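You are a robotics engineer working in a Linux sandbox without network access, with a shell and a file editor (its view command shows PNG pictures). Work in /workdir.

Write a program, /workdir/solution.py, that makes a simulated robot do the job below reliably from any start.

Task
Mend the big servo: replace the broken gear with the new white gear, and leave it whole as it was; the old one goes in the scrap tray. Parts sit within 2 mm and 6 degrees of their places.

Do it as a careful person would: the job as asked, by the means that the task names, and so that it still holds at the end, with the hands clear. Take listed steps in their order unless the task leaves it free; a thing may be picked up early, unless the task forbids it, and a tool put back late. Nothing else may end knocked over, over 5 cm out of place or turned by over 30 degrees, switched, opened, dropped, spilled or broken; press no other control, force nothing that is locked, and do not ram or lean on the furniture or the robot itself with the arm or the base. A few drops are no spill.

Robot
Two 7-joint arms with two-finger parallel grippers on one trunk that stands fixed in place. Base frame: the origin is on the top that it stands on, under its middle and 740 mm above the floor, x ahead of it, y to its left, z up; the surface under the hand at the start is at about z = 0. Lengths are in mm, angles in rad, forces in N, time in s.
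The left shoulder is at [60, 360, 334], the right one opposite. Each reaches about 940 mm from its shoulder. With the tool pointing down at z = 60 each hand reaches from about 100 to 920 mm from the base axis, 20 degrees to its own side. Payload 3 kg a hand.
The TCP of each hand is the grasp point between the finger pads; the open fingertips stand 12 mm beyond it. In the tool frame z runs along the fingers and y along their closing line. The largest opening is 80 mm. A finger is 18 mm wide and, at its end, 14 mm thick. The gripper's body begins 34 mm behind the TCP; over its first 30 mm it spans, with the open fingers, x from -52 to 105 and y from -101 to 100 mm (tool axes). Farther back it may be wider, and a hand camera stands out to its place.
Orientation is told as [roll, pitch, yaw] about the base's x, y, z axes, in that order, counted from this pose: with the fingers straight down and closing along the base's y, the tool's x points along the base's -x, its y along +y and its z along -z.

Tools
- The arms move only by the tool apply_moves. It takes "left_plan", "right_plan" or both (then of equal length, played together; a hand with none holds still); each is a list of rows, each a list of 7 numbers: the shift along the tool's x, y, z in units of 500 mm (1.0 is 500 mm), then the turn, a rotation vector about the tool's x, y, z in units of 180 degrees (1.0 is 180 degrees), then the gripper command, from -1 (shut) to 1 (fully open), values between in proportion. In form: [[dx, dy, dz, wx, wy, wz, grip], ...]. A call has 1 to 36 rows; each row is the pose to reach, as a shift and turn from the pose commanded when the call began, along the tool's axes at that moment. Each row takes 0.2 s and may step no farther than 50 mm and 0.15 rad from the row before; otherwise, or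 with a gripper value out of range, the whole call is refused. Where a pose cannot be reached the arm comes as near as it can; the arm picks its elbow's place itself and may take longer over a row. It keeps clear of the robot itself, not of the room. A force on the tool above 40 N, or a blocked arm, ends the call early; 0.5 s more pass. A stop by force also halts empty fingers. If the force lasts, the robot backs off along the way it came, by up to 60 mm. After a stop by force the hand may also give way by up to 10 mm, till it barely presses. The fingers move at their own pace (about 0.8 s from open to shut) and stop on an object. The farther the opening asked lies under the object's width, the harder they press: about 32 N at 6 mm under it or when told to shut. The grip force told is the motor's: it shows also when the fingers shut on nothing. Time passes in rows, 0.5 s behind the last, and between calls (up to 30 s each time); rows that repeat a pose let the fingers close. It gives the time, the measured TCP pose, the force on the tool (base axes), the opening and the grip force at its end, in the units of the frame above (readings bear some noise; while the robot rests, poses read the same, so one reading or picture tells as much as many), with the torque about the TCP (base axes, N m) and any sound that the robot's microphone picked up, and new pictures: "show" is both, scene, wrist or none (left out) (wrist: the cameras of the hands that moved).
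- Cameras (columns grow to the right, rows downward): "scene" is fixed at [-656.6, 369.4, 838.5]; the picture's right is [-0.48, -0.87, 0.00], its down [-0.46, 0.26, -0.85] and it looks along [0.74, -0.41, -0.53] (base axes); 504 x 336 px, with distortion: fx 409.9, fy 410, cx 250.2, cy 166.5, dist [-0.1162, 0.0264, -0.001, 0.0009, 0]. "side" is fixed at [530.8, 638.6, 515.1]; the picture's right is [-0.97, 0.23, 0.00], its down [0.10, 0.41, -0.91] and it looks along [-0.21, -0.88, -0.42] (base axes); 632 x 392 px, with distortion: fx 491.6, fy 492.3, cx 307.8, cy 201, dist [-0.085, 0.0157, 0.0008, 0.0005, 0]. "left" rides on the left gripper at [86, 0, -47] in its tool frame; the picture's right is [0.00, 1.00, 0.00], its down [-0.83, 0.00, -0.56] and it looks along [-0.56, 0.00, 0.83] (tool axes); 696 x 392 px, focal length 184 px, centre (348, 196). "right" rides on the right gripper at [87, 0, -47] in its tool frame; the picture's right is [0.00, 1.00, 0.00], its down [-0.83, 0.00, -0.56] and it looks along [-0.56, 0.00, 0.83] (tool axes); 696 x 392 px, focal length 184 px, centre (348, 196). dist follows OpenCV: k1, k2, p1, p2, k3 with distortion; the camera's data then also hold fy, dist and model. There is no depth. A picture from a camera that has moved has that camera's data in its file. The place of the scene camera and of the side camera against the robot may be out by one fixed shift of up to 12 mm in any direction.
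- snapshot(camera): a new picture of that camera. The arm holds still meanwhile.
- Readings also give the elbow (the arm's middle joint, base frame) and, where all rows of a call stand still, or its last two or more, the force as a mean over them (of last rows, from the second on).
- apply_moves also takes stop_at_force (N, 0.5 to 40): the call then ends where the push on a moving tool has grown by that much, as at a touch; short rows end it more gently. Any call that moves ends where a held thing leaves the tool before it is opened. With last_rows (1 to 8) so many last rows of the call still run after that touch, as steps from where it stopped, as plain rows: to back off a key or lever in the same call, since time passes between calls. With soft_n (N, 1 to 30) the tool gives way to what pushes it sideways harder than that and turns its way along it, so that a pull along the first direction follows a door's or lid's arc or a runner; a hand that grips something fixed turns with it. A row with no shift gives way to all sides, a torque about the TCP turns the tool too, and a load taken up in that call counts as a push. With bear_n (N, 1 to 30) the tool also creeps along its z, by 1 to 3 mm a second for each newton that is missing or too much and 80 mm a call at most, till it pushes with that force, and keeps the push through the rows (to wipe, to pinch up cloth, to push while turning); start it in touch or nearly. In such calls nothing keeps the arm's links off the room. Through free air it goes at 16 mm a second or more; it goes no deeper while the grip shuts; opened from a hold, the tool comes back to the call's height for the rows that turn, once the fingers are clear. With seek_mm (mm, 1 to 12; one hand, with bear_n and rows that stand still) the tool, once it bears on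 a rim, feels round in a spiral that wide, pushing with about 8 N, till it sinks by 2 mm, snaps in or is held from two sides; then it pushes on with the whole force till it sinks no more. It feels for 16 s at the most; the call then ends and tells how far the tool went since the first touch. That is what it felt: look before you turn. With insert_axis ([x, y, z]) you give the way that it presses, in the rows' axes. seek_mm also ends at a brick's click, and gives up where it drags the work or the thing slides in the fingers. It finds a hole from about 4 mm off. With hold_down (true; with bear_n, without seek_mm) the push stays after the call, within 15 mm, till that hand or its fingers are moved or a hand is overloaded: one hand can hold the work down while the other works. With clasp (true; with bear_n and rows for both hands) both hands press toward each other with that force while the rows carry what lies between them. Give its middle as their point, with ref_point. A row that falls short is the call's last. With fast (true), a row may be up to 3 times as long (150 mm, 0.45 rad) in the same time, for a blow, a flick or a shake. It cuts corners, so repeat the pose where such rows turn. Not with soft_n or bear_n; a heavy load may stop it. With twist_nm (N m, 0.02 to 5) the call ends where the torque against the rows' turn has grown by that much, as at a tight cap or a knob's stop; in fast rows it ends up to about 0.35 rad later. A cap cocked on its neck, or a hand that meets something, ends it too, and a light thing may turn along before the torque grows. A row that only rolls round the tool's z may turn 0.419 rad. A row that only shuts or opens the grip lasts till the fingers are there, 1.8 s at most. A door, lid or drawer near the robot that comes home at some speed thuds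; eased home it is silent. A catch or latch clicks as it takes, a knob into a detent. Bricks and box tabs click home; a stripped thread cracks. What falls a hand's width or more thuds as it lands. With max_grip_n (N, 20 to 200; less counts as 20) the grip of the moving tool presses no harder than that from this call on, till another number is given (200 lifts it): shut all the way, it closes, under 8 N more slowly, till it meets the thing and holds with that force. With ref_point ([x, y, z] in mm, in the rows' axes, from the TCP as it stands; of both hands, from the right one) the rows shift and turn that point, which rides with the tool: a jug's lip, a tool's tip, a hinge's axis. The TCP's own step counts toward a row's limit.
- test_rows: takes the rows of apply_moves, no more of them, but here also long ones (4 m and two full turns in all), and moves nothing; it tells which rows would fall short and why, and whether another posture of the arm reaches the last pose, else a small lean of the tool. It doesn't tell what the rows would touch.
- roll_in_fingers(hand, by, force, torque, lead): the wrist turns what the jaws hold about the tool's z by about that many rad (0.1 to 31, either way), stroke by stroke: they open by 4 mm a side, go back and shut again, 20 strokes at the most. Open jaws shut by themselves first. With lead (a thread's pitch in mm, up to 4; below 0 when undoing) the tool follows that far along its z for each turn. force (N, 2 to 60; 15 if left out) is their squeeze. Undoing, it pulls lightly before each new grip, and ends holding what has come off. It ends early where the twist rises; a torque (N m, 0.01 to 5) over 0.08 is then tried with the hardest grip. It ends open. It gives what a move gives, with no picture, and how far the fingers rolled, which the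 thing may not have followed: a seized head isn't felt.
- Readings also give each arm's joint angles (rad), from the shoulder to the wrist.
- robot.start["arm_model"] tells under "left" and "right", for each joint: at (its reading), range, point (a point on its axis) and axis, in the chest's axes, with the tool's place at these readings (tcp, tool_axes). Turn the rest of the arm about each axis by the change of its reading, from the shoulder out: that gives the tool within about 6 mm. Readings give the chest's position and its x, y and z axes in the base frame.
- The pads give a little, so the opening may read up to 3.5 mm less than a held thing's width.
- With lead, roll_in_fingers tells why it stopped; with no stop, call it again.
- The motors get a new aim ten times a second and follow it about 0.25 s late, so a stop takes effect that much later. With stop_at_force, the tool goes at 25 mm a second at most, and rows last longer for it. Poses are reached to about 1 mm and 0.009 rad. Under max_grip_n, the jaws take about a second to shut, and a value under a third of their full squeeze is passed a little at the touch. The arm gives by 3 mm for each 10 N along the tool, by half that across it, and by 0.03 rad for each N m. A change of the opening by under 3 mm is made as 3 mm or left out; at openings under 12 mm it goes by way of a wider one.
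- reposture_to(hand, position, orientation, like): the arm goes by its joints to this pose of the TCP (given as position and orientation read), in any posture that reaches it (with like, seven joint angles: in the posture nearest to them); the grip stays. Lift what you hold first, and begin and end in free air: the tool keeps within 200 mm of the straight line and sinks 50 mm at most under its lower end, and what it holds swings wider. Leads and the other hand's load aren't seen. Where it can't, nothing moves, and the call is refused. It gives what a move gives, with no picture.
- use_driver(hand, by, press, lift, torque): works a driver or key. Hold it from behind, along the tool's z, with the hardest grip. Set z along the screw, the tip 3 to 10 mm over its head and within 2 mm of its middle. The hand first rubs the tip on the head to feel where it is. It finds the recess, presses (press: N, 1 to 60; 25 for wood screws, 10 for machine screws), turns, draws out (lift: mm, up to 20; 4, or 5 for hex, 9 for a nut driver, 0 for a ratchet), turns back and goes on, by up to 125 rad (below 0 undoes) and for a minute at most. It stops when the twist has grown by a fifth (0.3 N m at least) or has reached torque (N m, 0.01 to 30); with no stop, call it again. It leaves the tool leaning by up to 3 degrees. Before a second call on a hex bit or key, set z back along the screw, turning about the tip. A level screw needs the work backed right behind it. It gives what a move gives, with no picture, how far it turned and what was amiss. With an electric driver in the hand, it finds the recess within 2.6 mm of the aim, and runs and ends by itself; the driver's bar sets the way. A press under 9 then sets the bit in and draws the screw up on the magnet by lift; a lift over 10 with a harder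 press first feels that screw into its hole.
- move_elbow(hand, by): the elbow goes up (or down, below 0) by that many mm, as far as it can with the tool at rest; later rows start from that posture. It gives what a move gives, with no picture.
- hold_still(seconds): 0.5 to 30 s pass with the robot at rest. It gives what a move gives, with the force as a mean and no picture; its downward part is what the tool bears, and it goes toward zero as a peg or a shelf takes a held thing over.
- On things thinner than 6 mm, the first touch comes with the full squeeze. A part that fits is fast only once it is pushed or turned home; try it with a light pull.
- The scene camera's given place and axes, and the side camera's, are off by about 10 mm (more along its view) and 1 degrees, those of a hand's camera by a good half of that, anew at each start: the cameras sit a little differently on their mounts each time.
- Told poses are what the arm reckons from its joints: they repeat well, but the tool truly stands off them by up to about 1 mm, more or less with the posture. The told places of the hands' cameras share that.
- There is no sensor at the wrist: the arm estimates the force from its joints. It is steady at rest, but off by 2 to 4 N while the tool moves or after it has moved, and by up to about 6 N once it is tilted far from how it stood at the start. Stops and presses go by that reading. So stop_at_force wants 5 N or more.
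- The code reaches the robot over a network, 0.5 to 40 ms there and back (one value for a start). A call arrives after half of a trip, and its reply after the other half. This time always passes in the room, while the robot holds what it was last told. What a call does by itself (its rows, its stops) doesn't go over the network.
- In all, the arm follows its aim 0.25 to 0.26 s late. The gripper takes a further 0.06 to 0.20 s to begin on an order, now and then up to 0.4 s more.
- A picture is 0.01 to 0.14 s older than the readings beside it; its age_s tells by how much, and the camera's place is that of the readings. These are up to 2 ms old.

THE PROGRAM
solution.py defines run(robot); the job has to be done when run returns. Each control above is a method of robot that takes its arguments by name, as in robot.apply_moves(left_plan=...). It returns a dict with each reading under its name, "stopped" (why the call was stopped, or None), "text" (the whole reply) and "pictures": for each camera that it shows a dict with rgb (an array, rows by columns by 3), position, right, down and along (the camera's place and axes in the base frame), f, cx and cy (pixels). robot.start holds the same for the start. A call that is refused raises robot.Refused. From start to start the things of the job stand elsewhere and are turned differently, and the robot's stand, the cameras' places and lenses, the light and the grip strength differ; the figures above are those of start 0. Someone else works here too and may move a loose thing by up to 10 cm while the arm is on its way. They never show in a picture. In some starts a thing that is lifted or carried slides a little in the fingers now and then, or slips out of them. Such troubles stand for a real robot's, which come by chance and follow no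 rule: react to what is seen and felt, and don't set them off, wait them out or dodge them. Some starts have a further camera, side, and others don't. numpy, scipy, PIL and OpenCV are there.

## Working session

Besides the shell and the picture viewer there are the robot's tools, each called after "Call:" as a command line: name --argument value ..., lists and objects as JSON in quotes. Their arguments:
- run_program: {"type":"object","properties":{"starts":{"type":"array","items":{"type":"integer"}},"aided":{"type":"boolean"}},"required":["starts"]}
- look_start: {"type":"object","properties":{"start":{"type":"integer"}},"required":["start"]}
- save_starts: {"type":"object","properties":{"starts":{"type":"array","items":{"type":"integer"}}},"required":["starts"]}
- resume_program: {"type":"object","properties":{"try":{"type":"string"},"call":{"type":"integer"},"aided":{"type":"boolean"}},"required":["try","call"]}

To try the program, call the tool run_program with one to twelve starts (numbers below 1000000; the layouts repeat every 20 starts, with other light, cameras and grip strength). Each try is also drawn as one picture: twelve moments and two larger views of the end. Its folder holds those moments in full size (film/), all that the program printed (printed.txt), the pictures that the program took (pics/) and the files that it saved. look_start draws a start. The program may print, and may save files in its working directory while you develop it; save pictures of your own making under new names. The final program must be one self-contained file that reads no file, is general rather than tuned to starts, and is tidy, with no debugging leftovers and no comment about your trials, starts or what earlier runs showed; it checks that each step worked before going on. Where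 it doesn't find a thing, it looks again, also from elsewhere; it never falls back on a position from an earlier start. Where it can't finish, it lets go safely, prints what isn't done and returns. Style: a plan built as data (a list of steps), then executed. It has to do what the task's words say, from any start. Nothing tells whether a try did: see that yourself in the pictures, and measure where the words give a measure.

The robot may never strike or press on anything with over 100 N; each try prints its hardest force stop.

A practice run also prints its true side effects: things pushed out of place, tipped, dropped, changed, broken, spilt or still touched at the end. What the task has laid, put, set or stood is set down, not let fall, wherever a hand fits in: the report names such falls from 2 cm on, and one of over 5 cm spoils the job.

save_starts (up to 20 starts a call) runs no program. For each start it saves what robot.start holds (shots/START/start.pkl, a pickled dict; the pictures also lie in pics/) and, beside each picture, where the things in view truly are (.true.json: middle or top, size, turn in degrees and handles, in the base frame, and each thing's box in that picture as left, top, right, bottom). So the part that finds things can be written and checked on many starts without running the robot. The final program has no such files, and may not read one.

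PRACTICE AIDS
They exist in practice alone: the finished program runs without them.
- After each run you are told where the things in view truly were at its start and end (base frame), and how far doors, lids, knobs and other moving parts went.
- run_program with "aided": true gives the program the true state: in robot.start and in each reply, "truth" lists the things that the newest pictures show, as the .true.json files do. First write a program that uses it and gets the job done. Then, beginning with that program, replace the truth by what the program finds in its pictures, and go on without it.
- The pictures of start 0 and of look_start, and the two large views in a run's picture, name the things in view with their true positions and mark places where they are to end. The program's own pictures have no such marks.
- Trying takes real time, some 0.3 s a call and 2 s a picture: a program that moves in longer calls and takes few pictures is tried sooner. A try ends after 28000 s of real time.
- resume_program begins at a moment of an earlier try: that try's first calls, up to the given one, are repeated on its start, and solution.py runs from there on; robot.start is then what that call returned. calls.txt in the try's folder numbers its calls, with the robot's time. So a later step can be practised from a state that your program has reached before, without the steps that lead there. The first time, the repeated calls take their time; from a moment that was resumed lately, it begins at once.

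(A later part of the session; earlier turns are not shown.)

```bash
cd /workdir && cat src/a_head.py src/b_hand.py
```

```text
"""Mend the big servo: swap its broken gear for the new white one.

The right hand and its camera do the job; the left hand helps where the right one does not reach.
Lengths are in mm, angles in rad, forces in N. A pose is (x, y, z, tilt about x, tilt about y, yaw)
of a thing's underside; an aim is (position, axes) of a hand's tool.
"""
import contextlib
import itertools
import math
from dataclasses import dataclass

import cv2
import numpy as np
from scipy.optimize import least_squares
from scipy.spatial.transform import Rotation

X, Y, Z, TILT_X, TILT_Y, YAW = range(6)
UP = np.array([0.0, 0.0, 1.0])


class Trouble(Exception):
    """A step cannot be finished."""


class Setback(Trouble):
    """A step went wrong, but may be tried again."""


# ---------------------------------------------------------------- geometry

def turn(x=0.0, y=0.0, z=0.0):
    return Rotation.from_rotvec([x, y, z]).as_matrix()


def wrap(angle):
    return (angle + math.pi) % (2 * math.pi) - math.pi


def level_pose(x, y, z=0.0, yaw=0.0):
    return np.array([x, y, z, 0.0, 0.0, yaw])


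def axes_of(pose):
    return turn(pose[TILT_X], pose[TILT_Y]) @ turn(z=pose[YAW])


def placed(points, pose):
    return points @ axes_of(pose).T + pose[:3]


def within(points, pose, size):
    """Which points lie over a rectangle."""
    return (np.abs((points - pose[:3]) @ axes_of(pose))[..., :2] < np.array(size) / 2).all(-1)


def rings(radius, *heights, count=48):
    angle = np.linspace(0, 2 * math.pi, count, endpoint=False)
    return np.vstack([np.c_[radius * np.cos(angle), radius * np.sin(angle), np.full(count, z)] for z in heights])


def lattice(xs, ys, *zs):
    return np.stack(np.meshgrid(xs, ys, zs, indexing="ij"), -1).reshape(-1, 3).astype(float)


def slab(length, width, height, pitch=6.0):
    return lattice(*(np.linspace(-side / 2, side / 2, math.ceil(side / pitch) + 1) for side in (length, width)), height)


def frame(length, width, height):
    points = slab(length, width, height, 4.0)
    return points[(np.abs(points[:, 0]) > length / 2 - 1) | (np.abs(points[:, 1]) > width / 2 - 1)]


def rounded(length, width, radius, height):
    x, y = length / 2 - radius, width / 2 - radius
    return np.vstack([rings(radius, 0, count=16) + corner for corner in lattice((-x, x), (-y, y), height)])


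def grid_round(point, reach, pitch):
    span = np.arange(-reach, reach + pitch / 2, pitch)
    return lattice(span, span, 0).reshape(len(span), len(span), 3) + point


# ---------------------------------------------------------------- the hands

TOOL_DOWN = np.diag([-1.0, 1.0, -1.0])
FINGERTIP = 12.0                            # beyond the tool's point
CAMERA = np.array([87.0, 0.0, -47.0])       # in the tool's axes
GRIP_FORCE = 40
WRIST_HEIGHT = 207.0                        # behind the tool's point
NEAREST, FARTHEST = 270.0, 770.0            # of the wrist from the shoulder
SIDE_ROOM, FRONT_ROOM = 145.0, 605.0        # how far an arm may stand out beside and ahead of its shoulder
REST = np.array([480.0, 0.0, 120.0])        # of the tool from the shoulder
MEETING = np.array([305.0, 0.0, 220.0])     # where one hand passes a part to the other
BALL = 55.0                                 # radius of the balls that stand for the elbow and the wrist
ROOM = 10.0                                 # kept round a hand on its way


def pointing(yaw, lean=0.0):
    """Tool axes that close across the given yaw; a lean above 0 lifts the camera's side."""
    return turn(z=yaw) @ turn(y=lean) @ TOOL_DOWN


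def yaw_of(axes):
    return math.atan2(-axes[0, 1], axes[1, 1])


def raised(aim, by):
    return aim[0] + by * UP, aim[1]


def backed(aim, by):
    return aim[0] - by * aim[1][:, Z], aim[1]


def top_of(aims):
    return max(position[Z] for position, _ in aims)


class Arm:
    """The joints and links of one arm, after the robot's own model of them."""

    def __init__(self, model, chest):
        self.zero, self.limits = np.array(model["at"]), np.array(model["range"])
        self.points, self.hinges = np.array(model["point"]) + chest, np.array(model["axis"])
        self.tool = np.array(model["tcp"]) + chest, np.array(model["tool_axes"]).T

    def skeleton(self, joints):
        """A point on the axis of each joint, these axes, and the tool's aim."""
        place, axes, points, hinges = np.zeros(3), np.eye(3), [], []
        spins = Rotation.from_rotvec(self.hinges * (joints - self.zero)[:, None]).as_matrix()
        for spin, point, hinge in zip(spins, self.points, self.hinges):
            points.append(place + axes @ point)
            hinges.append(axes @ hinge)
            place, axes = place + axes @ (point - spin @ point), axes @ spin
        return np.array(points), np.array(hinges), (place + axes @ self.tool[0], axes @ self.tool[1])

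    def follow(self, joints, aims, swivel=True):
        """The joint angles at each aim, each time with the least change; the upper arm may be kept from swivelling."""
        for position, axes in aims:
            for _ in range(6):
                points, hinges, tool = self.skeleton(joints)
                miss = np.r_[(position - tool[0]) / 1000, Rotation.from_matrix(axes @ tool[1].T).as_rotvec()]
                if np.linalg.norm(miss) < 0.002:
                    break
                rates = np.c_[np.cross(hinges, tool[0] - points) / 1000, hinges].T * [1, 1, swivel, 1, 1, 1, 1]
                joints = joints + rates.T @ np.linalg.solve(rates @ rates.T + 1e-3 * np.eye(6), miss)
            yield joints

    def to_upright(self, joints, aim):
        """The postures, a short step apart, that bring the elbow into the arm's plane while the tool stays."""
        count = round(abs(joints[2]) / 0.25 + 0.3)
        step = joints[2] / max(count, 1) * np.array([1, 0, -1, 0, 0, 0, 0])
        postures = [joints]
        for _ in range(count):
            postures += self.follow(postures[-1] + step, [aim], swivel=False)
        return postures

    def at_ease(self, joints, points=()):
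        """Whether a posture is nearly upright, off the joints' stops, not about to flip the wrist over, and clear of
        the walls and of some points."""
        (shoulder, _, _, elbow, _, wrist, _), hinges, _ = self.skeleton(joints)
        balls = np.array([elbow + 57 * hinges[3], elbow - 57 * hinges[3], (elbow + 2 * wrist) / 3,
                          wrist, wrist - 60 * hinges[5]])
        return abs(joints[2]) < 0.7 and ((joints[:, None] - self.limits) * [1, -1] > 0.02).all() \
            and (abs(joints[4]) < 1.4 or joints[5] > 0.4) \
            and ((balls - shoulder)[:, :2] * [1, np.sign(shoulder[Y])] + BALL < [FRONT_ROOM, SIDE_ROOM]).all() \
            and np.linalg.norm(balls[:, None] - np.reshape(points, (-1, 3)), axis=-1).min(initial=1000) > BALL + ROOM


class Hand:
    """One arm with its gripper and its camera."""

    def __init__(self, robot, side):
        self.robot, self.side, self.reply = robot, side, robot.start
        self.outward = 1 if side == "left" else -1
        self.arm = Arm(robot.start["arm_model"][side], robot.start["chest position"])
        self.shoulder = self.arm.points[0, :2]
        self.resting = self.arm.points[0] + REST, pointing(0)
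        self.hanging = MEETING, pointing(-self.outward)
        self.facing = MEETING, turn(x=-self.outward * math.pi / 2) @ pointing(-math.pi / 4)     # jaws crosswise
        self.opening = min(80.0, self.width)
        self.aim = self.position, self.axes
        self.mount = np.zeros(6)    # shift and turn of the camera from its told place
        self.heard = ""

    @property
    def position(self):
        return np.array(self.reply[self.side + "_position"], float)

    @property
    def axes(self):
        return Rotation.from_euler("xyz", self.reply[self.side + "_orientation"]).as_matrix() @ TOOL_DOWN

    @property
    def joints(self):
        return np.array(self.reply[self.side + "_joint angles"], float)

    @property
    def force(self):
        return np.array(self.reply[self.side + "_contact_force"], float)

    @property
    def width(self):
        return self.reply[self.side + "_gripper_width"]

    def polar(self, position, axes):
        """Radius and bearing from the shoulder, height, and the wrist's turn from the middle of its range."""
        x, y = position[:2] - self.shoulder
        bearing = math.atan2(y, x)
        return np.array([math.hypot(x, y), bearing, position[2],
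                         wrap(yaw_of(axes) - bearing + self.outward * math.pi / 4)])

    def across(self, pose):
        """The yaw at which the hand closes across a thing with its wrist most at ease."""
        return min(pose[YAW] + np.array([0, math.pi]), key=lambda yaw: abs(self.polar(pose[:3], pointing(yaw))[3]))

    def leeway(self, point):
        """How far a point lies inside the area that the wrist can work over."""
        x, y = point[:2] - self.shoulder
        radius = math.hypot(x, y)
        return min(radius - NEAREST, FARTHEST - radius, FRONT_ROOM - 90 - x, SIDE_ROOM - 110 - self.outward * y)

    def comfortable(self, aim):
        """A quick judgement of whether the arm can work at an aim."""
        wrist = backed(aim, WRIST_HEIGHT)[0]
        return self.leeway(wrist) > 0 and abs(self.polar(wrist, aim[1])[3]) < 2.75

    def drawn_in(self, aim):
        """The aim at the same bearing that takes least room: near the shoulder, with the narrow side outward."""
        bearing = self.polar(*aim)[1]
        inner = self.shoulder + (NEAREST + 40) * np.array([math.cos(bearing), math.sin(bearing)])
        return np.r_[inner, aim[0][Z]], turn(z=wrap(2 * (bearing - yaw_of(aim[1]))) / 2) @ aim[1]

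    def path(self, start, goal, step):
        """Aims on the way to the goal: round the shoulder, and never past the wrist's stop."""
        first = self.polar(*start)
        change = self.polar(*goal) - first
        spin = change[1] + change[3]
        tip = Rotation.from_matrix(turn(z=-spin) @ goal[1] @ start[1].T).as_rotvec()
        length = math.hypot(change[0], change[2], change[1] * (first[0] + max(change[0], 0)))
        count = max(1, math.ceil(length / step), math.ceil((abs(spin) + np.linalg.norm(tip)) / 0.13))
        aims = []
        for share in np.arange(1, count + 1) / count:
            radius, bearing, z, _ = first + share * change
            position = np.r_[self.shoulder + radius * np.array([math.cos(bearing), math.sin(bearing)]), z]
            aims.append((position, turn(z=share * spin) @ turn(*share * tip) @ start[1]))
        return aims

    def rows(self, aims):
        position, axes = self.aim
        rows, last = [], np.zeros(3)
        for place, facing in aims:
            spin = Rotation.from_matrix(axes.T @ facing).as_rotvec()
            if np.linalg.norm(spin - last) > math.pi:    # past half a turn
                spin *= 1 - 2 * math.pi / np.linalg.norm(spin)
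            rows.append(np.r_[(place - position) @ axes / 500, spin / math.pi, self.opening / 40 - 1].tolist())
            last = spin
        return {self.side + "_plan": rows}

    def reaches(self, aims, points):
        """Whether the arm can pass through some aims, clear of some points and of the robot itself."""
        aims = aims[::-1][::max(2, math.ceil(len(aims) / 34))][::-1]
        postures = self.arm.follow(self.arm.to_upright(self.joints, self.aim)[-1], [self.aim, *aims], swivel=False)
        eases = [self.arm.at_ease(joints, points) for joints in postures]
        try:
            return eases[-1] and eases == sorted(eases) \
                and "every row is in reach" in self.robot.test_rows(**self.rows(aims))["text"]
        except self.robot.Refused:
            return False

    def play(self, aims, **limits):
        self.reply = self.robot.apply_moves(**self.rows(aims), **limits)
        self.heard += self.reply["text"]
        arrived = not self.reply["stopped"] and "out of reach" not in self.reply["text"] \
            and np.linalg.norm(aims[-1][0] - self.position) < 14
        self.aim = aims[-1] if arrived else (self.position, self.axes)
        return arrived

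    def easy_stretch(self, aims):
        """How many of the aims the arm passes before its elbow has drifted too far."""
        return len(list(itertools.takewhile(self.arm.at_ease, self.arm.follow(self.joints, aims))))

    def raise_elbow(self):
        position, axes = self.aim
        orientation = Rotation.from_matrix(axes @ TOOL_DOWN).as_euler("xyz")
        with contextlib.suppress(self.robot.Refused):
            for joints in self.arm.to_upright(self.joints, self.aim)[1:]:
                self.reply = self.robot.reposture_to(hand=self.side, position=position.tolist(),
                                                     orientation=orientation.tolist(), like=joints.tolist())

    def travel(self, aims):
        """Pass through some aims. False if the arm was stopped or fell short."""
        while aims:
            if not self.easy_stretch(aims[:1]):
                self.raise_elbow()
            count = max(1, self.easy_stretch(aims[:16]))
            if not self.play(aims[:count]):
                return False
            aims = aims[count:]
        return True

    def tip_to(self, goal):
        """Go straight to an aim at which the tool is tipped quite differently."""
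        position, axes = self.aim
        spin = Rotation.from_matrix(goal[1] @ axes.T).as_rotvec()
        return self.travel([(position + share * (goal[0] - position), turn(*share * spin) @ axes)
                            for share in np.arange(1, 31) / 30])

    def move(self, goal, step, **limits):
        aims = self.path(self.aim, goal, step)
        return all(self.play(aims[first:first + 22], **limits) for first in range(0, len(aims), 22))

    def rise(self, by, step=12.0):
        return self.move(raised(self.aim, by), step)

    def settle(self, goal):
        """Go to an aim close by in free air, and make up for what the joints stick."""
        arrived = self.move((self.aim[0] + goal[0] - self.position, goal[1] @ self.axes.T @ self.aim[1]), 3.0)
        for _ in range(4):
            miss = goal[0] - self.position
            if not arrived or (np.abs(miss[:2]).max() < 0.2 and abs(miss[2]) < 0.4):
                break
            arrived = self.move((self.aim[0] + 0.8 * miss, self.aim[1]), 3.0)
        return arrived

    def lower(self, z):
        """Let the tool down in short steps until it is at z or something bears it; gives the height left."""
        sag, lag = self.position[Z] - self.aim[0][Z], 0.0
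        while self.aim[0][Z] + sag > z + 0.1 or lag > 1.4:
            moved = self.rise(-1.0 if lag > 1 else max(-2.1, z - sag - self.aim[0][Z]), step=0.71)
            height = self.position[Z]
            lag = height - self.aim[0][Z] - sag
            if not moved or lag > 2.4:
                self.rise(lag)
                return height - z
        return 0.0

    def relax(self):
        """Stop pushing on what is held."""
        self.move((self.position, self.axes), 3.0)

    def set_jaws(self, opening):
        if opening != self.opening:
            self.opening = opening
            self.play([self.aim] * 3, max_grip_n=GRIP_FORCE)

    def look(self):
        return View(self.robot.snapshot(camera=self.side)["pictures"][self.side], self)
```

```bash
cd /workdir && cat src/c_vision.py src/d_things.py
```

```text
# ---------------------------------------------------------------- seeing

COMPASS = rings(1.0, 0)[:, :2]


def balanced(rgb):
    """The picture with the colour of its largest plain area, the table, made grey."""
    pixels = rgb[::6, ::6].reshape(-1, 3).astype(float)
    pixels = pixels[pixels.sum(1) > 90]
    shares = pixels / pixels.sum(1, keepdims=True)
    cast = np.median(shares, 0)
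    for spread in (0.03, 0.015):
        cast = shares[np.abs(shares - cast).max(1) < spread].mean(0)
    return np.maximum(rgb / (3 * cast), 1).astype(np.float32)


@dataclass(frozen=True)
class Tint:
    hue: float          # degrees
    spread: float
    saturation: float   # the least that counts

    def strength(self, rgb, zoom=1):
        """How strongly each pixel shows the colour; 0 where it does not."""
        smooth = cv2.GaussianBlur(rgb, (0, 0), 0.4 * zoom)
        hue, saturation, value = cv2.split(cv2.cvtColor(smooth + 1, cv2.COLOR_RGB2HSV))
        match = np.clip(2 - 2 * np.abs((hue - self.hue + 180) % 360 - 180) / self.spread, 0, 1)
        return np.where(saturation * match > self.saturation, saturation * value * match, 0).astype(np.float32)


RED, ORANGE = Tint(-8, 22, 0.2), Tint(20, 12, 0.4)


@dataclass(frozen=True)
class Mark:
    """Round edges about a part's pin hole."""
    height: float
    radii: tuple        # below 0 where the inside is the darker side
    blur: float
    clear: float = 0.9  # how much of these edges shows in a good view


class View:
    """A picture of a hand's camera, with what is needed to relate it to the room."""

    def __init__(self, picture, hand):
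        self.rgb, self.hand = balanced(picture["rgb"]), hand
        self.told_place = np.array(picture["position"], float)
        self.told_axes = np.array([picture["right"], picture["down"], picture["along"]], float).T
        self.focal, self.centre = picture["f"], np.array([picture["cx"], picture["cy"]], float)
        self.size = np.array(self.rgb.shape[1::-1])

    def camera(self):
        mount = self.hand.mount
        return self.told_place + self.told_axes @ mount[:3], self.told_axes @ turn(*mount[3:])

    def project(self, points):
        place, axes = self.camera()
        seen = (points - place) @ axes
        return self.centre + self.focal * seen[..., :2] / np.maximum(seen[..., 2:], 1e-3)

    def in_line(self, point, z):
        """The point at height z that lies in line with the given one."""
        place = self.camera()[0]
        return point + (place - point) * (z - point[2]) / (place[2] - point[2])

    def sample(self, points):
        """The colours at a grid of points; black outside the picture."""
        pixels = self.project(points).astype(np.float32)
        return cv2.remap(self.rgb, pixels[..., 0], pixels[..., 1], cv2.INTER_LINEAR)

    def lightness(self, points, weights):
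        return np.log((self.sample(points) @ weights).clip(0) + 25)

    def mark_scores(self, grid, mark, weights):
        """How well, up to about 1, the edges round each point of a level grid follow a mark."""
        pitch = grid[1, 0, 0] - grid[0, 0, 0]
        blur = mark.blur / pitch
        shown = cv2.erode((self.sample(grid).min(-1) > 0).astype(np.uint8), np.ones((2 * round(2 * blur) + 3,) * 2))
        slopes = np.array(np.gradient(cv2.GaussianBlur(self.lightness(grid, weights), (0, 0), blur), pitch))
        slopes *= shown / (np.linalg.norm(slopes, axis=0) + 0.025)
        size = math.ceil(np.abs(mark.radii).max() / pitch + 2 * blur)
        offsets = np.mgrid[-size:size + 1, -size:size + 1]
        distance = np.linalg.norm(offsets, axis=0)
        bands = [np.sign(radius) * np.exp(-((distance - abs(radius) / pitch) / blur) ** 2) for radius in mark.radii]
        kernels = -offsets / distance.clip(1) * np.mean([band / abs(band.sum()) for band in bands], 0) / mark.clear
        return sum(cv2.filter2D(slope, -1, kernel, borderType=cv2.BORDER_CONSTANT)
                   for slope, kernel in zip(slopes, kernels))

    def find_mark(self, mark, weights, near, reach):
        """The middle of a mark within reach of a point, and its score."""
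        grid = grid_round(near, reach + np.abs(mark.radii).max() + 3, 0.25)
        return peak(self.mark_scores(grid, mark, weights) * (np.linalg.norm(grid - near, axis=-1) < reach), grid)

    def outline(self, points, tint, slack):
        """How far the patch of a colour near these points extends in each direction; NaN where it is cut off."""
        expected = self.project(points)
        low = np.clip(expected.min(0) - slack, 0, self.size).astype(int)
        high = np.clip(expected.max(0) + slack, 0, self.size).astype(int)
        if (high - low).min() < 8:
            return None
        zoom = 3
        crop = cv2.resize(self.rgb[low[1]:high[1], low[0]:high[0]], None, fx=zoom, fy=zoom,
                          interpolation=cv2.INTER_CUBIC)
        strength = tint.strength(crop, zoom)
        mask = strength > 0.45 * cv2.dilate(strength, np.ones((4 * zoom + 1,) * 2))
        mask = cv2.morphologyEx(mask.astype(np.uint8), cv2.MORPH_OPEN, np.ones((2 * zoom - 1,) * 2))
        edges = cv2.findContours(mask, cv2.RETR_EXTERNAL, cv2.CHAIN_APPROX_NONE)[0]
        area = cv2.contourArea(cv2.convexHull(expected.astype(np.float32))) * zoom ** 2
        edges = [(edge[:, 0] + 0.5) / zoom - 0.5 + low for edge in edges if cv2.contourArea(edge) > 0.3 * area]
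        if not edges:
            return None
        edge = min(edges, key=lambda e: np.linalg.norm(e.mean(0) - expected.mean(0)))
        extent = edge @ COMPASS.T
        farthest = edge[extent.argmax(0)]
        whole = (farthest > low + 1).all(1) & (farthest < high - 2).all(1)
        return np.where(whole, extent.max(0), np.nan) if whole.mean() > 0.4 else None

    def misfit(self, points, outline):
        return ((self.project(points) @ COMPASS.T).max(0) - outline)[~np.isnan(outline)]


def peak(scores, grid):
    """Where on a grid the scores are highest, to a fraction of its pitch, and how high."""
    i, j = np.unravel_index(scores.argmax(), scores.shape)
    near = np.s_[max(i - 3, 0):i + 4, max(j - 3, 0):j + 4]
    weights = np.exp(25 * (scores[near] / max(scores[i, j], 1e-6) - 1).clip(-5))
    return np.average(grid[near], (0, 1), weights), scores[i, j]


def crossing(views, points):
    """Where the lines of sight through some points meet, and by how much they miss."""
    rows, targets = [0.01 * np.eye(3)], [0.01 * points[0]]
    for view, point in zip(views, points):
        sight = point - view.camera()[0]
        rows.append(np.eye(3) - np.outer(sight, sight) / (sight @ sight))
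        targets.append(rows[-1] @ point)
    point, miss, *_ = np.linalg.lstsq(np.vstack(rows), np.concatenate(targets), rcond=None)
    return point, math.sqrt(miss.sum())


def sightings(views, shape, pose, tint, slack):
    """The views that show a patch of this colour near a shape, each with its outline."""
    found = [(view, view.outline(placed(shape, pose), tint, slack)) for view in views]
    return [(view, outline) for view, outline in found if outline is not None]


def fit_pose(seen, shape, guess, free):
    """The pose in which a shape fills the sighted outlines best, and the pixels that are left over."""
    pose = guess.copy()

    def misfit(values):
        pose[list(free)] = values[1:]
        points = placed(shape, pose)
        return np.concatenate([view.misfit(points, outline) + values[0] for view, outline in seen]
                              + [values[:1]])

    best = least_squares(misfit, np.r_[0.0, guess[list(free)]], loss="soft_l1", f_scale=0.4, x_scale="jac").x
    return pose, float(np.abs(misfit(best)).mean())


def fit_mount(hand, seen, shape, guess):
    """Set the camera's mount so that all sightings agree on one upright shape; gives its pose and the misfit."""
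    pose = guess.copy()

    def misfit(values):
        hand.mount, pose[:2] = values[:6], values[6:8]
        points = placed(shape, pose)
        leash = values[:6] / [15, 15, 25, 0.015, 0.015, 0.015]
        return np.concatenate([view.misfit(points, outline) + values[8] for view, outline in seen]
                              + [leash, values[8:]])

    best = least_squares(misfit, np.r_[hand.mount, guess[:2], 0.0], loss="soft_l1", f_scale=0.4, x_scale="jac").x
    return pose, float(np.abs(misfit(best)).mean())


CELL = 2.0
TABLE = lattice(np.arange(20, 640, CELL), np.arange(-480, 440, CELL), 0).reshape(310, 460, 3)


def patches(mask, least, most):
    """The patches of a mask over TABLE that have a fitting area, largest first, each as its points."""
    count, labels, stats, _ = cv2.connectedComponentsWithStats(mask.astype(np.uint8))
    areas = stats[:, cv2.CC_STAT_AREA] * CELL ** 2
    order = [i for i in np.argsort(-areas) if i > 0 and least < areas[i] < most]
    return [TABLE[labels == i] for i in order]


def box_round(points):
    """The level pose of the smallest rectangle round some points, its x along the longer side."""
    (x, y), (a, b), angle = cv2.minAreaRect(points[:, :2].astype(np.float32))
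    return level_pose(x, y, yaw=math.radians(angle if a > b else angle + 90))


def mean_over(views, feature, z=0.0):
    """A feature of the colours at height z over TABLE, averaged over the views, less its usual value."""
    colours = [view.sample(TABLE + z * UP) for view in views]
    shown = [cv2.erode((c.sum(-1) > 0).astype(np.uint8), np.ones((3, 3))) for c in colours]
    total, count = sum(feature(c) * s for c, s in zip(colours, shown)), sum(shown)
    mean = total / np.maximum(count, 1)
    return np.where(count > 0, mean - np.median(mean[count > 0]), 0).astype(np.float32)


def find_edges(image, depth, yaws, least):
    """The level pose at which a figure's edges step up most in an image over TABLE, or None.

    depth(x, y) tells how far a point lies inside the figure."""
    offsets = grid_round(np.zeros(3), 220, CELL)[..., :2]
    best_score, best = least, None
    for yaw in yaws:
        inside = depth(*np.moveaxis(offsets @ turn(z=yaw)[:2, :2], -1, 0))
        kernel = inside * np.exp(-(inside / 4) ** 2)
        kernel = np.where(kernel > 0, kernel / kernel.clip(min=0).sum(), -kernel / kernel.clip(max=0).sum())
        scores = cv2.filter2D(image, -1, kernel, borderType=cv2.BORDER_CONSTANT)
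        point, score = peak(scores[30:-30], TABLE[30:-30])
        if score > best_score:
            best_score, best = score, level_pose(*point, yaw=yaw)
    return best


def bare_reach(views):
    """How far plain, empty table extends round each point of TABLE."""
    reaches = []
    for view in views:
        colours = view.sample(TABLE)
        light = cv2.GaussianBlur(np.log(colours + 15), (0, 0), 1.5)
        plain = (np.linalg.norm(np.gradient(light, axis=(0, 1)), axis=0).max(-1) < 0.04) \
            & (np.ptp(light, axis=-1) < 0.16) & (colours.min(-1) > 0)
        reaches.append(CELL * cv2.distanceTransform(plain.astype(np.uint8), cv2.DIST_L2, 3))
    return np.max(reaches, 0)


def find_leaflet(views):
    """The foot of the leaning leaflet, x pointing away: a long step from the table to the paper."""
    light = mean_over(views, lambda rgb: np.log(rgb.mean(-1) + 10))
    return find_edges(light, lambda x, y: np.where(np.abs(y) < LEAFLET_WIDTH / 2, x, 0),
                      np.radians(np.arange(-40, 41, 1.0)), 0.15)


def find_mat(views):
    def greenness(rgb):
        return np.clip((rgb @ [-0.5, 1, -0.5]) / (rgb.mean(-1) + 10), -0.02, 0.1)

    return find_edges(mean_over(views, greenness, MAT_TOP),
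                      lambda x, y: np.minimum(MAT_SIZE[0] / 2 - np.abs(x), MAT_SIZE[1] / 2 - np.abs(y)),
                      np.radians(np.arange(-90, 90, 1.5)), 0.03)


# ---------------------------------------------------------------- the things

PIN_TOP, SHAFT_TOP, MIDDLE_PIN = 70.5, 86.0, 19.0
LEAFLET_WIDTH, LEAFLET_HEIGHT = 420.0, 265.0
MAT_SIZE, MAT_TOP = (160.0, 150.0), 6.0
TRAY_FLOOR_SIZE, TRAY_FLOOR = (88.0, 68.0), 4.0

# Shapes, as points. The servo and its parts are reckoned from their pin holes, x toward the servo's far end.
TO_MIDDLE = np.array([17.0, 0.0, 0.0])
DISC = rings(17, 4, 10)
GEAR = np.vstack([rings(12.8, 0, 4, count=24), rings(6, 10, count=12)])
OUTPUT_GEAR = np.vstack([rings(12.8, 0, 5, count=24), rings(9, 11, count=12), rings(4, 24, count=8)])
COVER = np.vstack([slab(64, 32, 29), slab(84, 28, 3)]) + TO_MIDDLE
CASE = np.vstack([np.vstack([slab(122, 64, 10), slab(88, 36, 28), slab(64, 32, 48)]) + TO_MIDDLE,
                  GEAR + [MIDDLE_PIN, 0, 48], lattice((0, MIDDLE_PIN), 0, PIN_TOP)])
TRAY = np.vstack([rounded(100, 80, 8, 20), rounded(92, 72, 6, 0)])
TRAY_WALL = np.vstack([frame(100, 80, 20), frame(90, 70, 12)])
MAT = np.vstack([frame(*MAT_SIZE, MAT_TOP)] + [np.vstack([rings(7, 14, count=16), 19 * UP]) + post
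                                               for post in lattice((-56.5, 0, 56.5), (-50, 0, 50), 0)])
LEAFLET = np.array([[x, y, np.interp(x, (0, 130, 150, 205), (0, LEAFLET_HEIGHT + 3, LEAFLET_HEIGHT + 3, 0))]
                    for x in np.arange(0, 206, 5) for y in np.linspace(-0.52, 0.52, 32) * LEAFLET_WIDTH])
ROBOT = np.vstack([rings(70, 50, count=24)] + [rings(95, 50, count=24) + [45, y, 0] for y in (-360, 360)])

# Weights of red, green and blue that make a part stand out.
GREYNESS, WHITENESS, COOLNESS, WARMTH, REDNESS, BLUENESS = np.array(
    [[0.33, 0.34, 0.33], [0, 0.3, 0.7], [-0.5, 0.5, 1], [1, 0.3, -0.6], [1, -1.6, 0.6], [-1.5, 0, 1.5]])
RIM, SMEARED_RIM, PIN_HOLE = Mark(3, (12.8,), 0.9), Mark(3, (13,), 0.6), Mark(10, (-1.9,), 0.5)

# Light and dark points that tell how a part is turned.
DISC_HOLES = np.vstack([rings(radius, 10, count=8) for radius in (10.5, 14)])
DISC_PATTERN = DISC_HOLES @ turn(z=math.pi / 8), DISC_HOLES
COVER_PATTERN = tuple(lattice(np.arange(10, 46, 1.5), np.outer((-1, 1), ys), 29) for ys in ((14, 15.3), (16.7, 18)))


@dataclass(frozen=True)
class Grip:
    width: float        # between the jaws
    height: float       # of the tool's point over the underside
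    along: float = 0.0
    skew: float = 0.0   # from across the part


PINION, WHEEL, UPTURNED_WHEEL = Grip(10.5, 17.1), Grip(24.5, 10.0), Grip(24.5, 14.0)
COVER_GRIPS = Grip(31.4, 24, 17), Grip(31.4, 24, -3), Grip(31.4, 24, 37), Grip(63.4, 28, 17, math.pi / 2)


@dataclass(eq=False)
class Part:
    name: str
    shape: np.ndarray
    weights: np.ndarray
    marks: tuple            # the wide one first, the exact one last
    grip: Grip
    seat: float             # height of its underside on the servo
    entry: float = PIN_TOP  # height of its underside at which it meets its pin or shaft
    pin: float = 0.0        # along the servo
    snaps: bool = False
    other_grips: tuple = () # for where the usual one has no room
    boxy: bool = False      # can only be held square to its sides
    pattern: tuple = None
    underside: tuple = None     # marks that show only when it lies upside down
    seated: bool = True
    upturned: bool = False
    home: np.ndarray = None
    pose: np.ndarray = None

    @property
    def tilted(self):
        return self.pose[[TILT_X, TILT_Y]].any()


def make_parts():
    return {part.name: part for part in (
        Part("disc", DISC, REDNESS, (Mark(7, (17,), 0.9), Mark(10, (-1.2,), 0.5)), Grip(33, 14), 79, SHAFT_TOP,
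             snaps=True, pattern=DISC_PATTERN, underside=(Mark(3, (17,), 0.9), Mark(10, (-4.1, 7), 0.4))),
        Part("cover", COVER, BLUENESS, (Mark(29, (-5.4,), 0.7),), COVER_GRIPS[0], 48, SHAFT_TOP,
             snaps=True, other_grips=COVER_GRIPS[1:], boxy=True, pattern=COVER_PATTERN),
        Part("output gear", OUTPUT_GEAR, GREYNESS, (Mark(11, (6.6, -7.8, 9), 0.4, 0.6),), Grip(8.3, 25), 62),
        Part("brass gear", GEAR, WARMTH, (RIM, PIN_HOLE), PINION, 57.5, pin=MIDDLE_PIN),
        Part("broken gear", GEAR, COOLNESS, (SMEARED_RIM, PIN_HOLE), PINION, 53),
        Part("white gear", GEAR, WHITENESS, (RIM, PIN_HOLE), PINION, 53, seated=False))}


def heading(views, part, pose):
    """The yaw at which a part's pattern shows best; of those that look alike, the one nearest to the pose's."""
    span = 180 if part.boxy else 22.5
    yaws = pose[YAW] + np.radians(np.arange(-span, span, 0.5))
    light, dark = (np.array([points @ turn(z=yaw).T for yaw in yaws]) + pose[:3] for points in part.pattern)
    contrast = sum((view.lightness(light, part.weights) - view.lightness(dark, part.weights)).mean(1) for view in views)
    return peak(contrast[:, None], yaws[:, None, None])[0][0]


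def likeliest(view, part, middle, reach, ruled_out):
    """The level pose round a point, and at its height, that looks most like a part, and its score."""
    grid = grid_round(middle, reach, 0.6)
    scores = [view.mark_scores(grid + mark.height * UP, mark, part.weights) for mark in part.marks]
    scores = np.mean(scores[:1] + [cv2.dilate(score, np.ones((11, 11))) for score in scores[1:]], 0)
    top = part.marks[-1].height
    for point in ruled_out:
        scores[np.linalg.norm(grid + top * UP - view.in_line(point, middle[Z] + top), axis=-1) < 8] = 0
    point, score = peak(scores, grid)
    return score, level_pose(*point, yaw=part.pose[YAW])


def middles_of(views, marks, weights, guess):
    """The middle of each mark, from close views; none if one of them does not show near the guess."""
    near, reach, middles = [guess[:3] + marks[0].height * UP] * len(views), 10.0, []
    for mark in marks:
        found = [view.find_mark(mark, weights, view.in_line(point, guess[Z] + mark.height), reach)
                 for view, point in zip(views, near)]
        near, reach = [point for point, _ in found], 4.5
        middle, miss = crossing(views, near)
        if min(score for _, score in found) < 0.55 or miss > 1.5:
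            return []
        middles.append(middle)
    return middles


def measure(views, part, guess):
    """The pose of a part from close views and whether it lies upside down, or None if it is not near the guess."""
    underside = middles_of(views, part.underside, part.weights, guess) if part.underside else []
    middles = underside or middles_of(views, part.marks, part.weights, guess)
    if not middles or middles[-1][Z] < part.marks[-1].height - 6:
        return None
    pose, upturned = level_pose(0, 0, yaw=guess[YAW]), bool(underside)
    if part.grip is PINION:
        x, y, z = (middles[1] - middles[0]) / (PIN_HOLE.height - RIM.height)
        upturned = z < 0.5
        if math.hypot(x, y) > 0.17 and not upturned:
            pose[[TILT_X, TILT_Y]] = -y, x
    pose[:3] = middles[-1] - axes_of(pose)[:, 2] * part.marks[-1].height
    if part.pattern:
        pose[YAW] = heading(views, part, pose)
    return pose, upturned


def clearance(points, aim, opening, hold=None):
    """The least distance between some points and the hand, with what it holds and all that lies behind it."""
    jaw = opening / 2
    blocks = [(-9, 9, jaw, jaw + 14, FINGERTIP), (-12, 12, jaw, jaw + 28, -8),
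              (-52, 52, -101, 101, -34), (0, 105, -35, 35, -34)]
    if hold is not None:
        blocks.append(hold.block)
    x, y, z = ((points - aim[0]) @ aim[1]).T
    y = np.abs(y)
    least = 1000.0
    for back, front, inner, outer, end in blocks:
        gaps = np.array([np.maximum(back - x, x - front), np.maximum(inner - y, y - outer), z - end])
        least = np.min(np.linalg.norm(gaps.clip(min=0), axis=0) + gaps.max(0).clip(max=0), initial=least)
    return least


class Hold:
    """How a part sits between the jaws; a tilted one comes level when it is set down."""

    def __init__(self, part, grip, hand):
        self.part, self.grip = part, grip
        self.lean, self.height = math.asin(hand.aim[1][Z, X]), hand.position[Z] - part.pose[Z]
        self.makeshift = grip is not part.grip or part.upturned or abs(self.lean) > 0.1    # only to move the part
        yaw, quarter = part.pose[YAW] - yaw_of(hand.axes), math.pi / 2
        self.axes = pointing(0, self.lean).T @ turn(z=round(yaw / quarter) * quarter if part.boxy else yaw)
        self.offset = (part.pose[:3] - hand.position) @ hand.axes
        self.offset[Y] = -grip.along * self.axes[Y, X]
        x, y, z = np.abs(part.shape @ self.axes.T + self.offset).max(0)
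        self.block = -x, x, -y, y, self.offset[Z] + (6 if self.makeshift else 0)

    def aim_for(self, pose):
        axes = axes_of(pose) @ self.axes.T
        return pose[:3] - axes @ self.offset, axes

    def pose_at(self, aim):
        x, y, _ = aim[1] @ self.axes[:, 0]
        return level_pose(*aim[0] + aim[1] @ self.offset, yaw=math.atan2(y, x))
```

```bash
cd /workdir && sed -n 1,290p src/e_job.py
```

```text
# ---------------------------------------------------------------- the job

OVERVIEW_HEIGHT = LEAFLET_HEIGHT + FINGERTIP + 15
OVERVIEWS = [(400, -130, math.pi / 2), (300, -30, 0.0), (250, 90, 0.0), (290, 200, math.pi / 2)]    # x, y, yaw
OVERVIEW_SHIFTS = [(0, 0), (-30, 35), (25, -25)]     # for looking again from elsewhere
OTHER = {"left": "right", "right": "left"}
HOVER = 35.0        # over a grip; this clears any loose part
LOW_CARRY = 135.0   # a height of the tool that lifts any part over the servo

# Looks at the disc that fix the camera's mount: turn of the wrist, and where the disc lies in the tool's axes.
MOUNT_LOOKS = [(0, (65, 0, 80)), (0, (45, 45, 35)), (1.0, (70, -30, 45)), (1.0, (0, 0, 28)), (0, (0, 0, 28)),
               (0, (45, -45, 35)), (-1.2, (0, 0, 28)), (-1.2, (70, 30, 45)), (0, (87, 0, 45))]
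SWINGS = (0, 0.5, -0.5, 1.0, -1.0, 1.6, -1.6, 2.1, -2.1, 2.6, -2.6, math.pi)
FEELS = ((0, 0), (0.9, 0), (-0.9, 0), (0, 0.9), (0, -0.9), (1.9, 0), (-1.9, 0))    # round a pin, along and across
LEANS = (0.45, -0.25, 0.7)
LOOKS = ((0, 0.2), (0.45, 0.1), (0.45, -0.3), (0, 0.6))     # lean of the tool, slant of the line of sight


class Job:
    def __init__(self, robot):
        self.hands = {side: Hand(robot, side) for side in ("right", "left")}
        self.hand = self.hands["right"]
        self.parts = make_parts()
        self.fixed = {"robot": ROBOT}
        self.servo = self.tray = self.mat = self.leaflet = self.bare = self.working_yaw = None
        self.hold = None
        self.shifts = itertools.cycle(OVERVIEW_SHIFTS)

    # -------- getting about

    def obstacles(self, but=None):
        held = self.hold.part if self.hold else None
        return np.vstack([*self.fixed.values(), *(placed(part.shape, part.pose) for part in self.parts.values()
                                                  if part.pose is not None and part not in (but, held))])

    def room(self, points, aim):
        return clearance(points, aim, self.hand.opening, self.hold)

    def route(self, *stops):
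        """Aims from the hand by way of some stops to the last one, no higher than they have to be to clear things."""
        hand, points = self.hand, self.obstacles()
        start, goal = hand.aim, stops[-1]
        lowest = min(start[0][Z], goal[0][Z])
        stops = [(np.r_[position[:2], lowest], axes) for position, axes in (start, *stops)]
        aims = stops[:1] + [aim for leg in itertools.pairwise(stops) for aim in hand.path(*leg, 25.0)]
        needs = np.array([next((lift for lift in range(0, 300, 8) if self.room(points, raised(aim, lift)) > ROOM), 300)
                          for aim in aims], float)
        needs = np.maximum(needs, np.maximum(np.r_[needs[1:], 0], np.r_[0, needs[:-1]]))
        needs[[0, -1]] = np.maximum(needs[[0, -1]], [start[0][Z] - lowest, goal[0][Z] - lowest])
        index = np.arange(len(aims))
        aims = [raised(aim, (needs - 25 * np.abs(index - i)).max()) for i, aim in enumerate(aims)]
        return hand.path(start, aims[0], 25.0) + aims[1:] + hand.path(aims[-1], goal, 25.0)

    def routes(self, goal):
        """The direct route, after one nearer the shoulder if that keeps a load lower; then one that turns the hand
        over the servo, where it has room."""
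        direct = self.route(goal)
        if self.hold and top_of(direct) > LOW_CARRY:
            nearer = self.route(*(self.hand.drawn_in(direct[len(direct) * i // 10]) for i in (3, 7)), goal)
            if top_of(nearer) < top_of(direct) - 20:
                yield nearer
        yield direct
        if self.servo is not None:
            yield self.route(*((self.servo[:3] + [30, 30, 0], aim[1]) for aim in (self.hand.aim, goal)), goal)

    def way(self, *goals):
        """A route that the arm can follow to the first goal and on through the others, or None."""
        hand = self.hand
        if not all(hand.comfortable(goal) for goal in goals):
            return None
        onward = [aim for leg in itertools.pairwise(goals) for aim in hand.path(*leg, 25.0)]
        leaflet = self.fixed.get("leaflet", ())
        return next((aims for aims in self.routes(goals[0]) if hand.reaches(aims + onward, leaflet)), None)

    def can_sink_to(self, aim):
        return self.way(raised(aim, HOVER), aim) is not None

    def go(self, goal):
        arrived = self.hand.travel(self.way(goal) or self.route(goal))
        self.check_hold()
        if not arrived:
            raise Setback(f"the {self.hand.side} hand was stopped on its way")

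    def use(self, side):
        if self.hand.side != side:
            self.rest()
            self.hand = self.hands[side]

    def rest(self):
        self.go(self.hand.resting)

    def natural_yaw(self, part, pose):
        """The yaw at which the right hand takes a part that lies so, to put it back turned as it was."""
        return self.working_yaw + pose[YAW] - part.home[YAW]

    # -------- learning the bench

    def survey(self):
        for hand in self.hands.values():
            hand.mount = np.zeros(6)
            hand.rise(max(0, OVERVIEW_HEIGHT - hand.aim[0][Z]))
        self.hand = self.hands["left"]
        self.use("right")
        views, shift = [], next(self.shifts)
        for x, y, yaw in OVERVIEWS:
            self.go((np.array([x, y, 0]) + [*shift, OVERVIEW_HEIGHT], pointing(yaw)))
            views.append(self.hand.look())
        self.find_servo(views)
        self.learn_mount(views)
        self.mat, self.bare = find_mat(views), bare_reach(views)
        if self.mat is None or not self.find_tray(views):
            raise Setback("the mat or the tray is not in sight")
        self.fixed["mat"] = placed(MAT, self.mat)

    def in_the_open(self, points, shadow=0.0):
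        """Which points of the table are not behind the leaflet, nor in a shadow that widens behind it."""
        x, y, _ = np.moveaxis((points - self.leaflet[:3]) @ axes_of(self.leaflet), -1, 0)
        return (x < -4) | (np.abs(y) > LEAFLET_WIDTH / 2 + shadow * x)

    def place_leaflet(self, views):
        self.leaflet = find_leaflet(views)
        if self.leaflet is None:
            raise Setback("the leaflet is not in sight")
        self.fixed["leaflet"] = placed(LEAFLET, self.leaflet)

    def tinted(self, view, tint, least, most):
        return patches((tint.strength(view.sample(TABLE)) > 0) & self.in_the_open(TABLE, 1.2), least, most)[:1]

    def find_servo(self, views):
        disc = self.parts["disc"]
        self.place_leaflet(views)
        spots = [view.in_line(patch.mean(0), disc.seat + 8) for view in views
                 for patch in self.tinted(view, RED, 900, 3500)]
        if len(spots) < 2:
            raise Setback("the servo is not in sight")
        guess = level_pose(*np.median(spots, 0)[:2], disc.seat)
        self.place_servo(views, fit_mount(self.hand, sightings(views, DISC, guess, RED, 25), DISC, guess)[0])
        self.place_leaflet(views)

    def place_servo(self, views, disc_pose):
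        disc, cover = self.parts["disc"], self.parts["cover"]
        x, y = disc_pose[:2]
        self.servo = level_pose(x, y, yaw=heading(views, cover, level_pose(x, y, cover.seat)))
        self.fixed["servo"], self.working_yaw = placed(CASE, self.servo), self.hand.across(self.servo)
        for part in self.parts.values():
            part.home = level_pose(*placed(np.array([part.pin, 0, part.seat]), self.servo), self.servo[YAW])
            if part is disc:
                part.home[YAW] = heading(views, disc, part.home)
            if part.seated:
                part.pose = part.home

    def learn_mount(self, overviews):
        hand, pose = self.hand, self.parts["disc"].pose
        seen, views, misfit = sightings(overviews, DISC, pose, RED, 25), [], math.inf
        for swing, offset in MOUNT_LOOKS:
            axes = pointing(self.working_yaw + swing)
            goal = pose[:3] + 10 * UP - axes @ offset, axes
            if self.room(self.obstacles(), goal) > ROOM and self.way(goal):
                self.go(goal)
                views.append(hand.look())
                seen += sightings(views[-1:], DISC, pose, RED, 35)
                pose, misfit = fit_mount(hand, seen, DISC, pose)
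        if len(views) < 3 or len(seen) < 5 or misfit > 1:
            raise Setback("the camera does not get a clear sight of the disc")
        self.place_servo(views, pose)

    def find_tray(self, views):
        found = [patch for view in views for patch in self.tinted(view, ORANGE, 4000, 16000)]
        guess = box_round(max(found, key=len)) if found else None
        seen = sightings(views, TRAY, guess, ORANGE, 15) if found else []
        if seen:
            self.tray = min((fit_pose(seen, TRAY, guess + level_pose(0, 0, yaw=yaw), (X, Y, YAW))
                             for yaw in (0, math.pi / 2)), key=lambda fit: fit[1])[0]
            self.fixed["tray"] = placed(TRAY_WALL, self.tray)
        return bool(seen)

    def find_new(self, name):
        part = self.parts[name]
        part.pose = level_pose(*self.mat[:2], MAT_TOP, part.home[YAW])
        self.locate(part, expected=False)

    # -------- finding parts

    def look_down(self, point, yaw, heights, shifts=(0,)):
        """Views from over a point, shifted sideways; none if the hand cannot get there."""
        points = np.vstack([self.obstacles(), ROBOT + 300 * UP])
        for (lean, slant), height, swing in itertools.product(LOOKS, heights, SWINGS):
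            axes = pointing(yaw + swing, lean)
            camera = point + turn(z=yaw + swing) @ [-slant * height, 0, height]
            goals = [(camera + axes @ ([0, shift * height, 0] - CAMERA), axes) for shift in shifts]
            if all(self.room(points, goal) > ROOM for goal in goals) and self.way(*goals):
                views = []
                for goal in goals:
                    self.go(goal)
                    views.append(self.hand.look())
                return views
        return []

    def inspect(self, part, guess):
        """Look closely where a part may lie. True if it is there; its pose is then known."""
        for _ in range(2):
            top = guess[:3] + part.marks[-1].height * UP
            views = self.look_down(top, self.natural_yaw(part, guess), (95, 120, 150), (-0.22, 0.22))
            found = views and measure(views, part, guess)
            if not found:
                return False
            part.pose, part.upturned = found
            if np.linalg.norm(part.pose[:3] - guess[:3]) < 7:
                break
            guess = part.pose
        return True

    def sits(self, part):
        """Whether a part shows on its pin, turned as it was."""
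        mark = part.marks[0]
        middle = part.home[:3] + mark.height * UP
        views = self.look_down(middle, self.working_yaw, (95, 120, 150))
        if not views or (part.pattern and abs(wrap(heading(views, part, part.home) - part.home[YAW])) > 0.08):
            return False
        point, score = views[0].find_mark(mark, part.weights, middle, 6)
        return score > 0.4 and np.linalg.norm(point - middle) < 2

    def locate(self, part, expected=True):
        """Find a loose part: back on its pin, where it was last, then further and further round that place."""
        self.use("right")
        self.hand.set_jaws(80)
        if np.linalg.norm(part.pose[:2] - part.home[:2]) < 40 and self.sits(part):
            part.pose, part.seated = part.home, True
            return
        if expected and self.inspect(part, part.pose):
            return
        last = part.pose[:3] * [1, 1, 0]
        ruled_out = [other.pose[:3] + other.marks[-1].height * UP for other in self.parts.values()
                     if other is not part and other.pose is not None]
        places = grid_round(last, 800, 100).reshape(-1, 3)
        places = places[(places == places.clip(TABLE[0, 0], TABLE[-1, -1])).all(1) & self.in_the_open(places)]
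        for place in sorted(places, key=lambda place: np.linalg.norm(place - last)):
            for view in self.look_down(place, self.working_yaw, (150, 180, 210)):
                areas = [(place + z * UP, 160) for z in (0, MAT_TOP + 2)]
                if np.linalg.norm(place[:2] - self.servo[:2]) < 130:
                    areas += [(self.servo[:3] + z * UP, 75) for z in range(24, 90, 8)]
                score, guess = max((likeliest(view, part, *area, ruled_out) for area in areas), key=lambda fit: fit[0])
                scrapped = part.name == "white gear" and within(guess[:3], self.tray, TRAY_FLOOR_SIZE)
                if score > 0.65 and self.in_the_open(guess[:3]) and not scrapped:
                    if self.inspect(part, guess):
                        return
                    ruled_out.append(guess[:3] + part.marks[-1].height * UP)
        raise Trouble(f"the {part.name} is not to be seen lying flat anywhere")

    # -------- holding

    def check_hold(self):
        if self.hold and abs(self.hand.width - self.hold.grip.width) > 2.5:
            part, under = self.hold.part, self.hold.pose_at(self.hand.aim)
            part.pose, self.hold = level_pose(*under[:2], yaw=under[YAW]), None
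            raise Setback(f"the {part.name} slipped from the fingers")

    def ways_to_hold(self, part, leans):
        """Grips on a loose part, each with the tool's yaw and lean and with how unwelcome it is."""
        if part.tilted:
            level = math.atan2(part.pose[TILT_Y], part.pose[TILT_X]) + math.pi / 2
            return [(WHEEL, level + half + skew, 0, 3 * abs(skew))
                    for half in (0, math.pi) for skew in np.arange(-2, 3) / 4]
        grips = [UPTURNED_WHEEL if part.upturned and part.grip is PINION else part.grip, *part.other_grips]
        return [(grip, self.natural_yaw(part, part.pose) + grip.skew + skew, lean,
                 0.5 * abs(skew) + 30 * abs(lean) + 4 * (grip in part.other_grips))
                for grip in grips for lean in leans
                for skew in np.radians(np.arange(-180, 180, 180 if part.boxy else 15 if lean else 7.5))]

    def choose_grip(self, part, leans):
        """The grip, aim and opening that leave the hand most room round a part; None if it cannot get at it."""
        if part.seated:
            point = placed(np.array([part.grip.along, 0, part.grip.height]), part.pose)
            return part.grip, (point, pointing(self.hand.across(self.servo))), part.grip.width + 12
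        points, options = self.obstacles(but=part), []
        points = points[np.linalg.norm(points[:, :2] - part.pose[:2], axis=1) < 300]
        for grip, yaw, lean, cost in self.ways_to_hold(part, leans):
            tip = placed(np.array([grip.along, 0, 2]), part.pose)
            tip[Z] = max(part.pose[Z] + grip.height - FINGERTIP, 2)
            axes = pointing(yaw, lean)
            aim = tip + 2.5 * abs(lean) * UP - axes @ [max(-15 * lean, -4.5), 0, FINGERTIP], axes
            higher = points[points[:, Z] > tip[Z] - 0.5]
            room, gap = max((min(clearance(higher, aim, grip.width + 2 * gap), gap), gap) for gap in (6, 4))
            if room > 0:
                options.append((cost - room, grip, aim, grip.width + 2 * gap))
        options.sort(key=lambda option: option[0])
        return next(((grip, aim, opening) for _, grip, aim, opening in options if self.can_sink_to(aim)), None)

    def take(self, part, grip, aim, opening):
        """Close on a part and lift it clear."""
```

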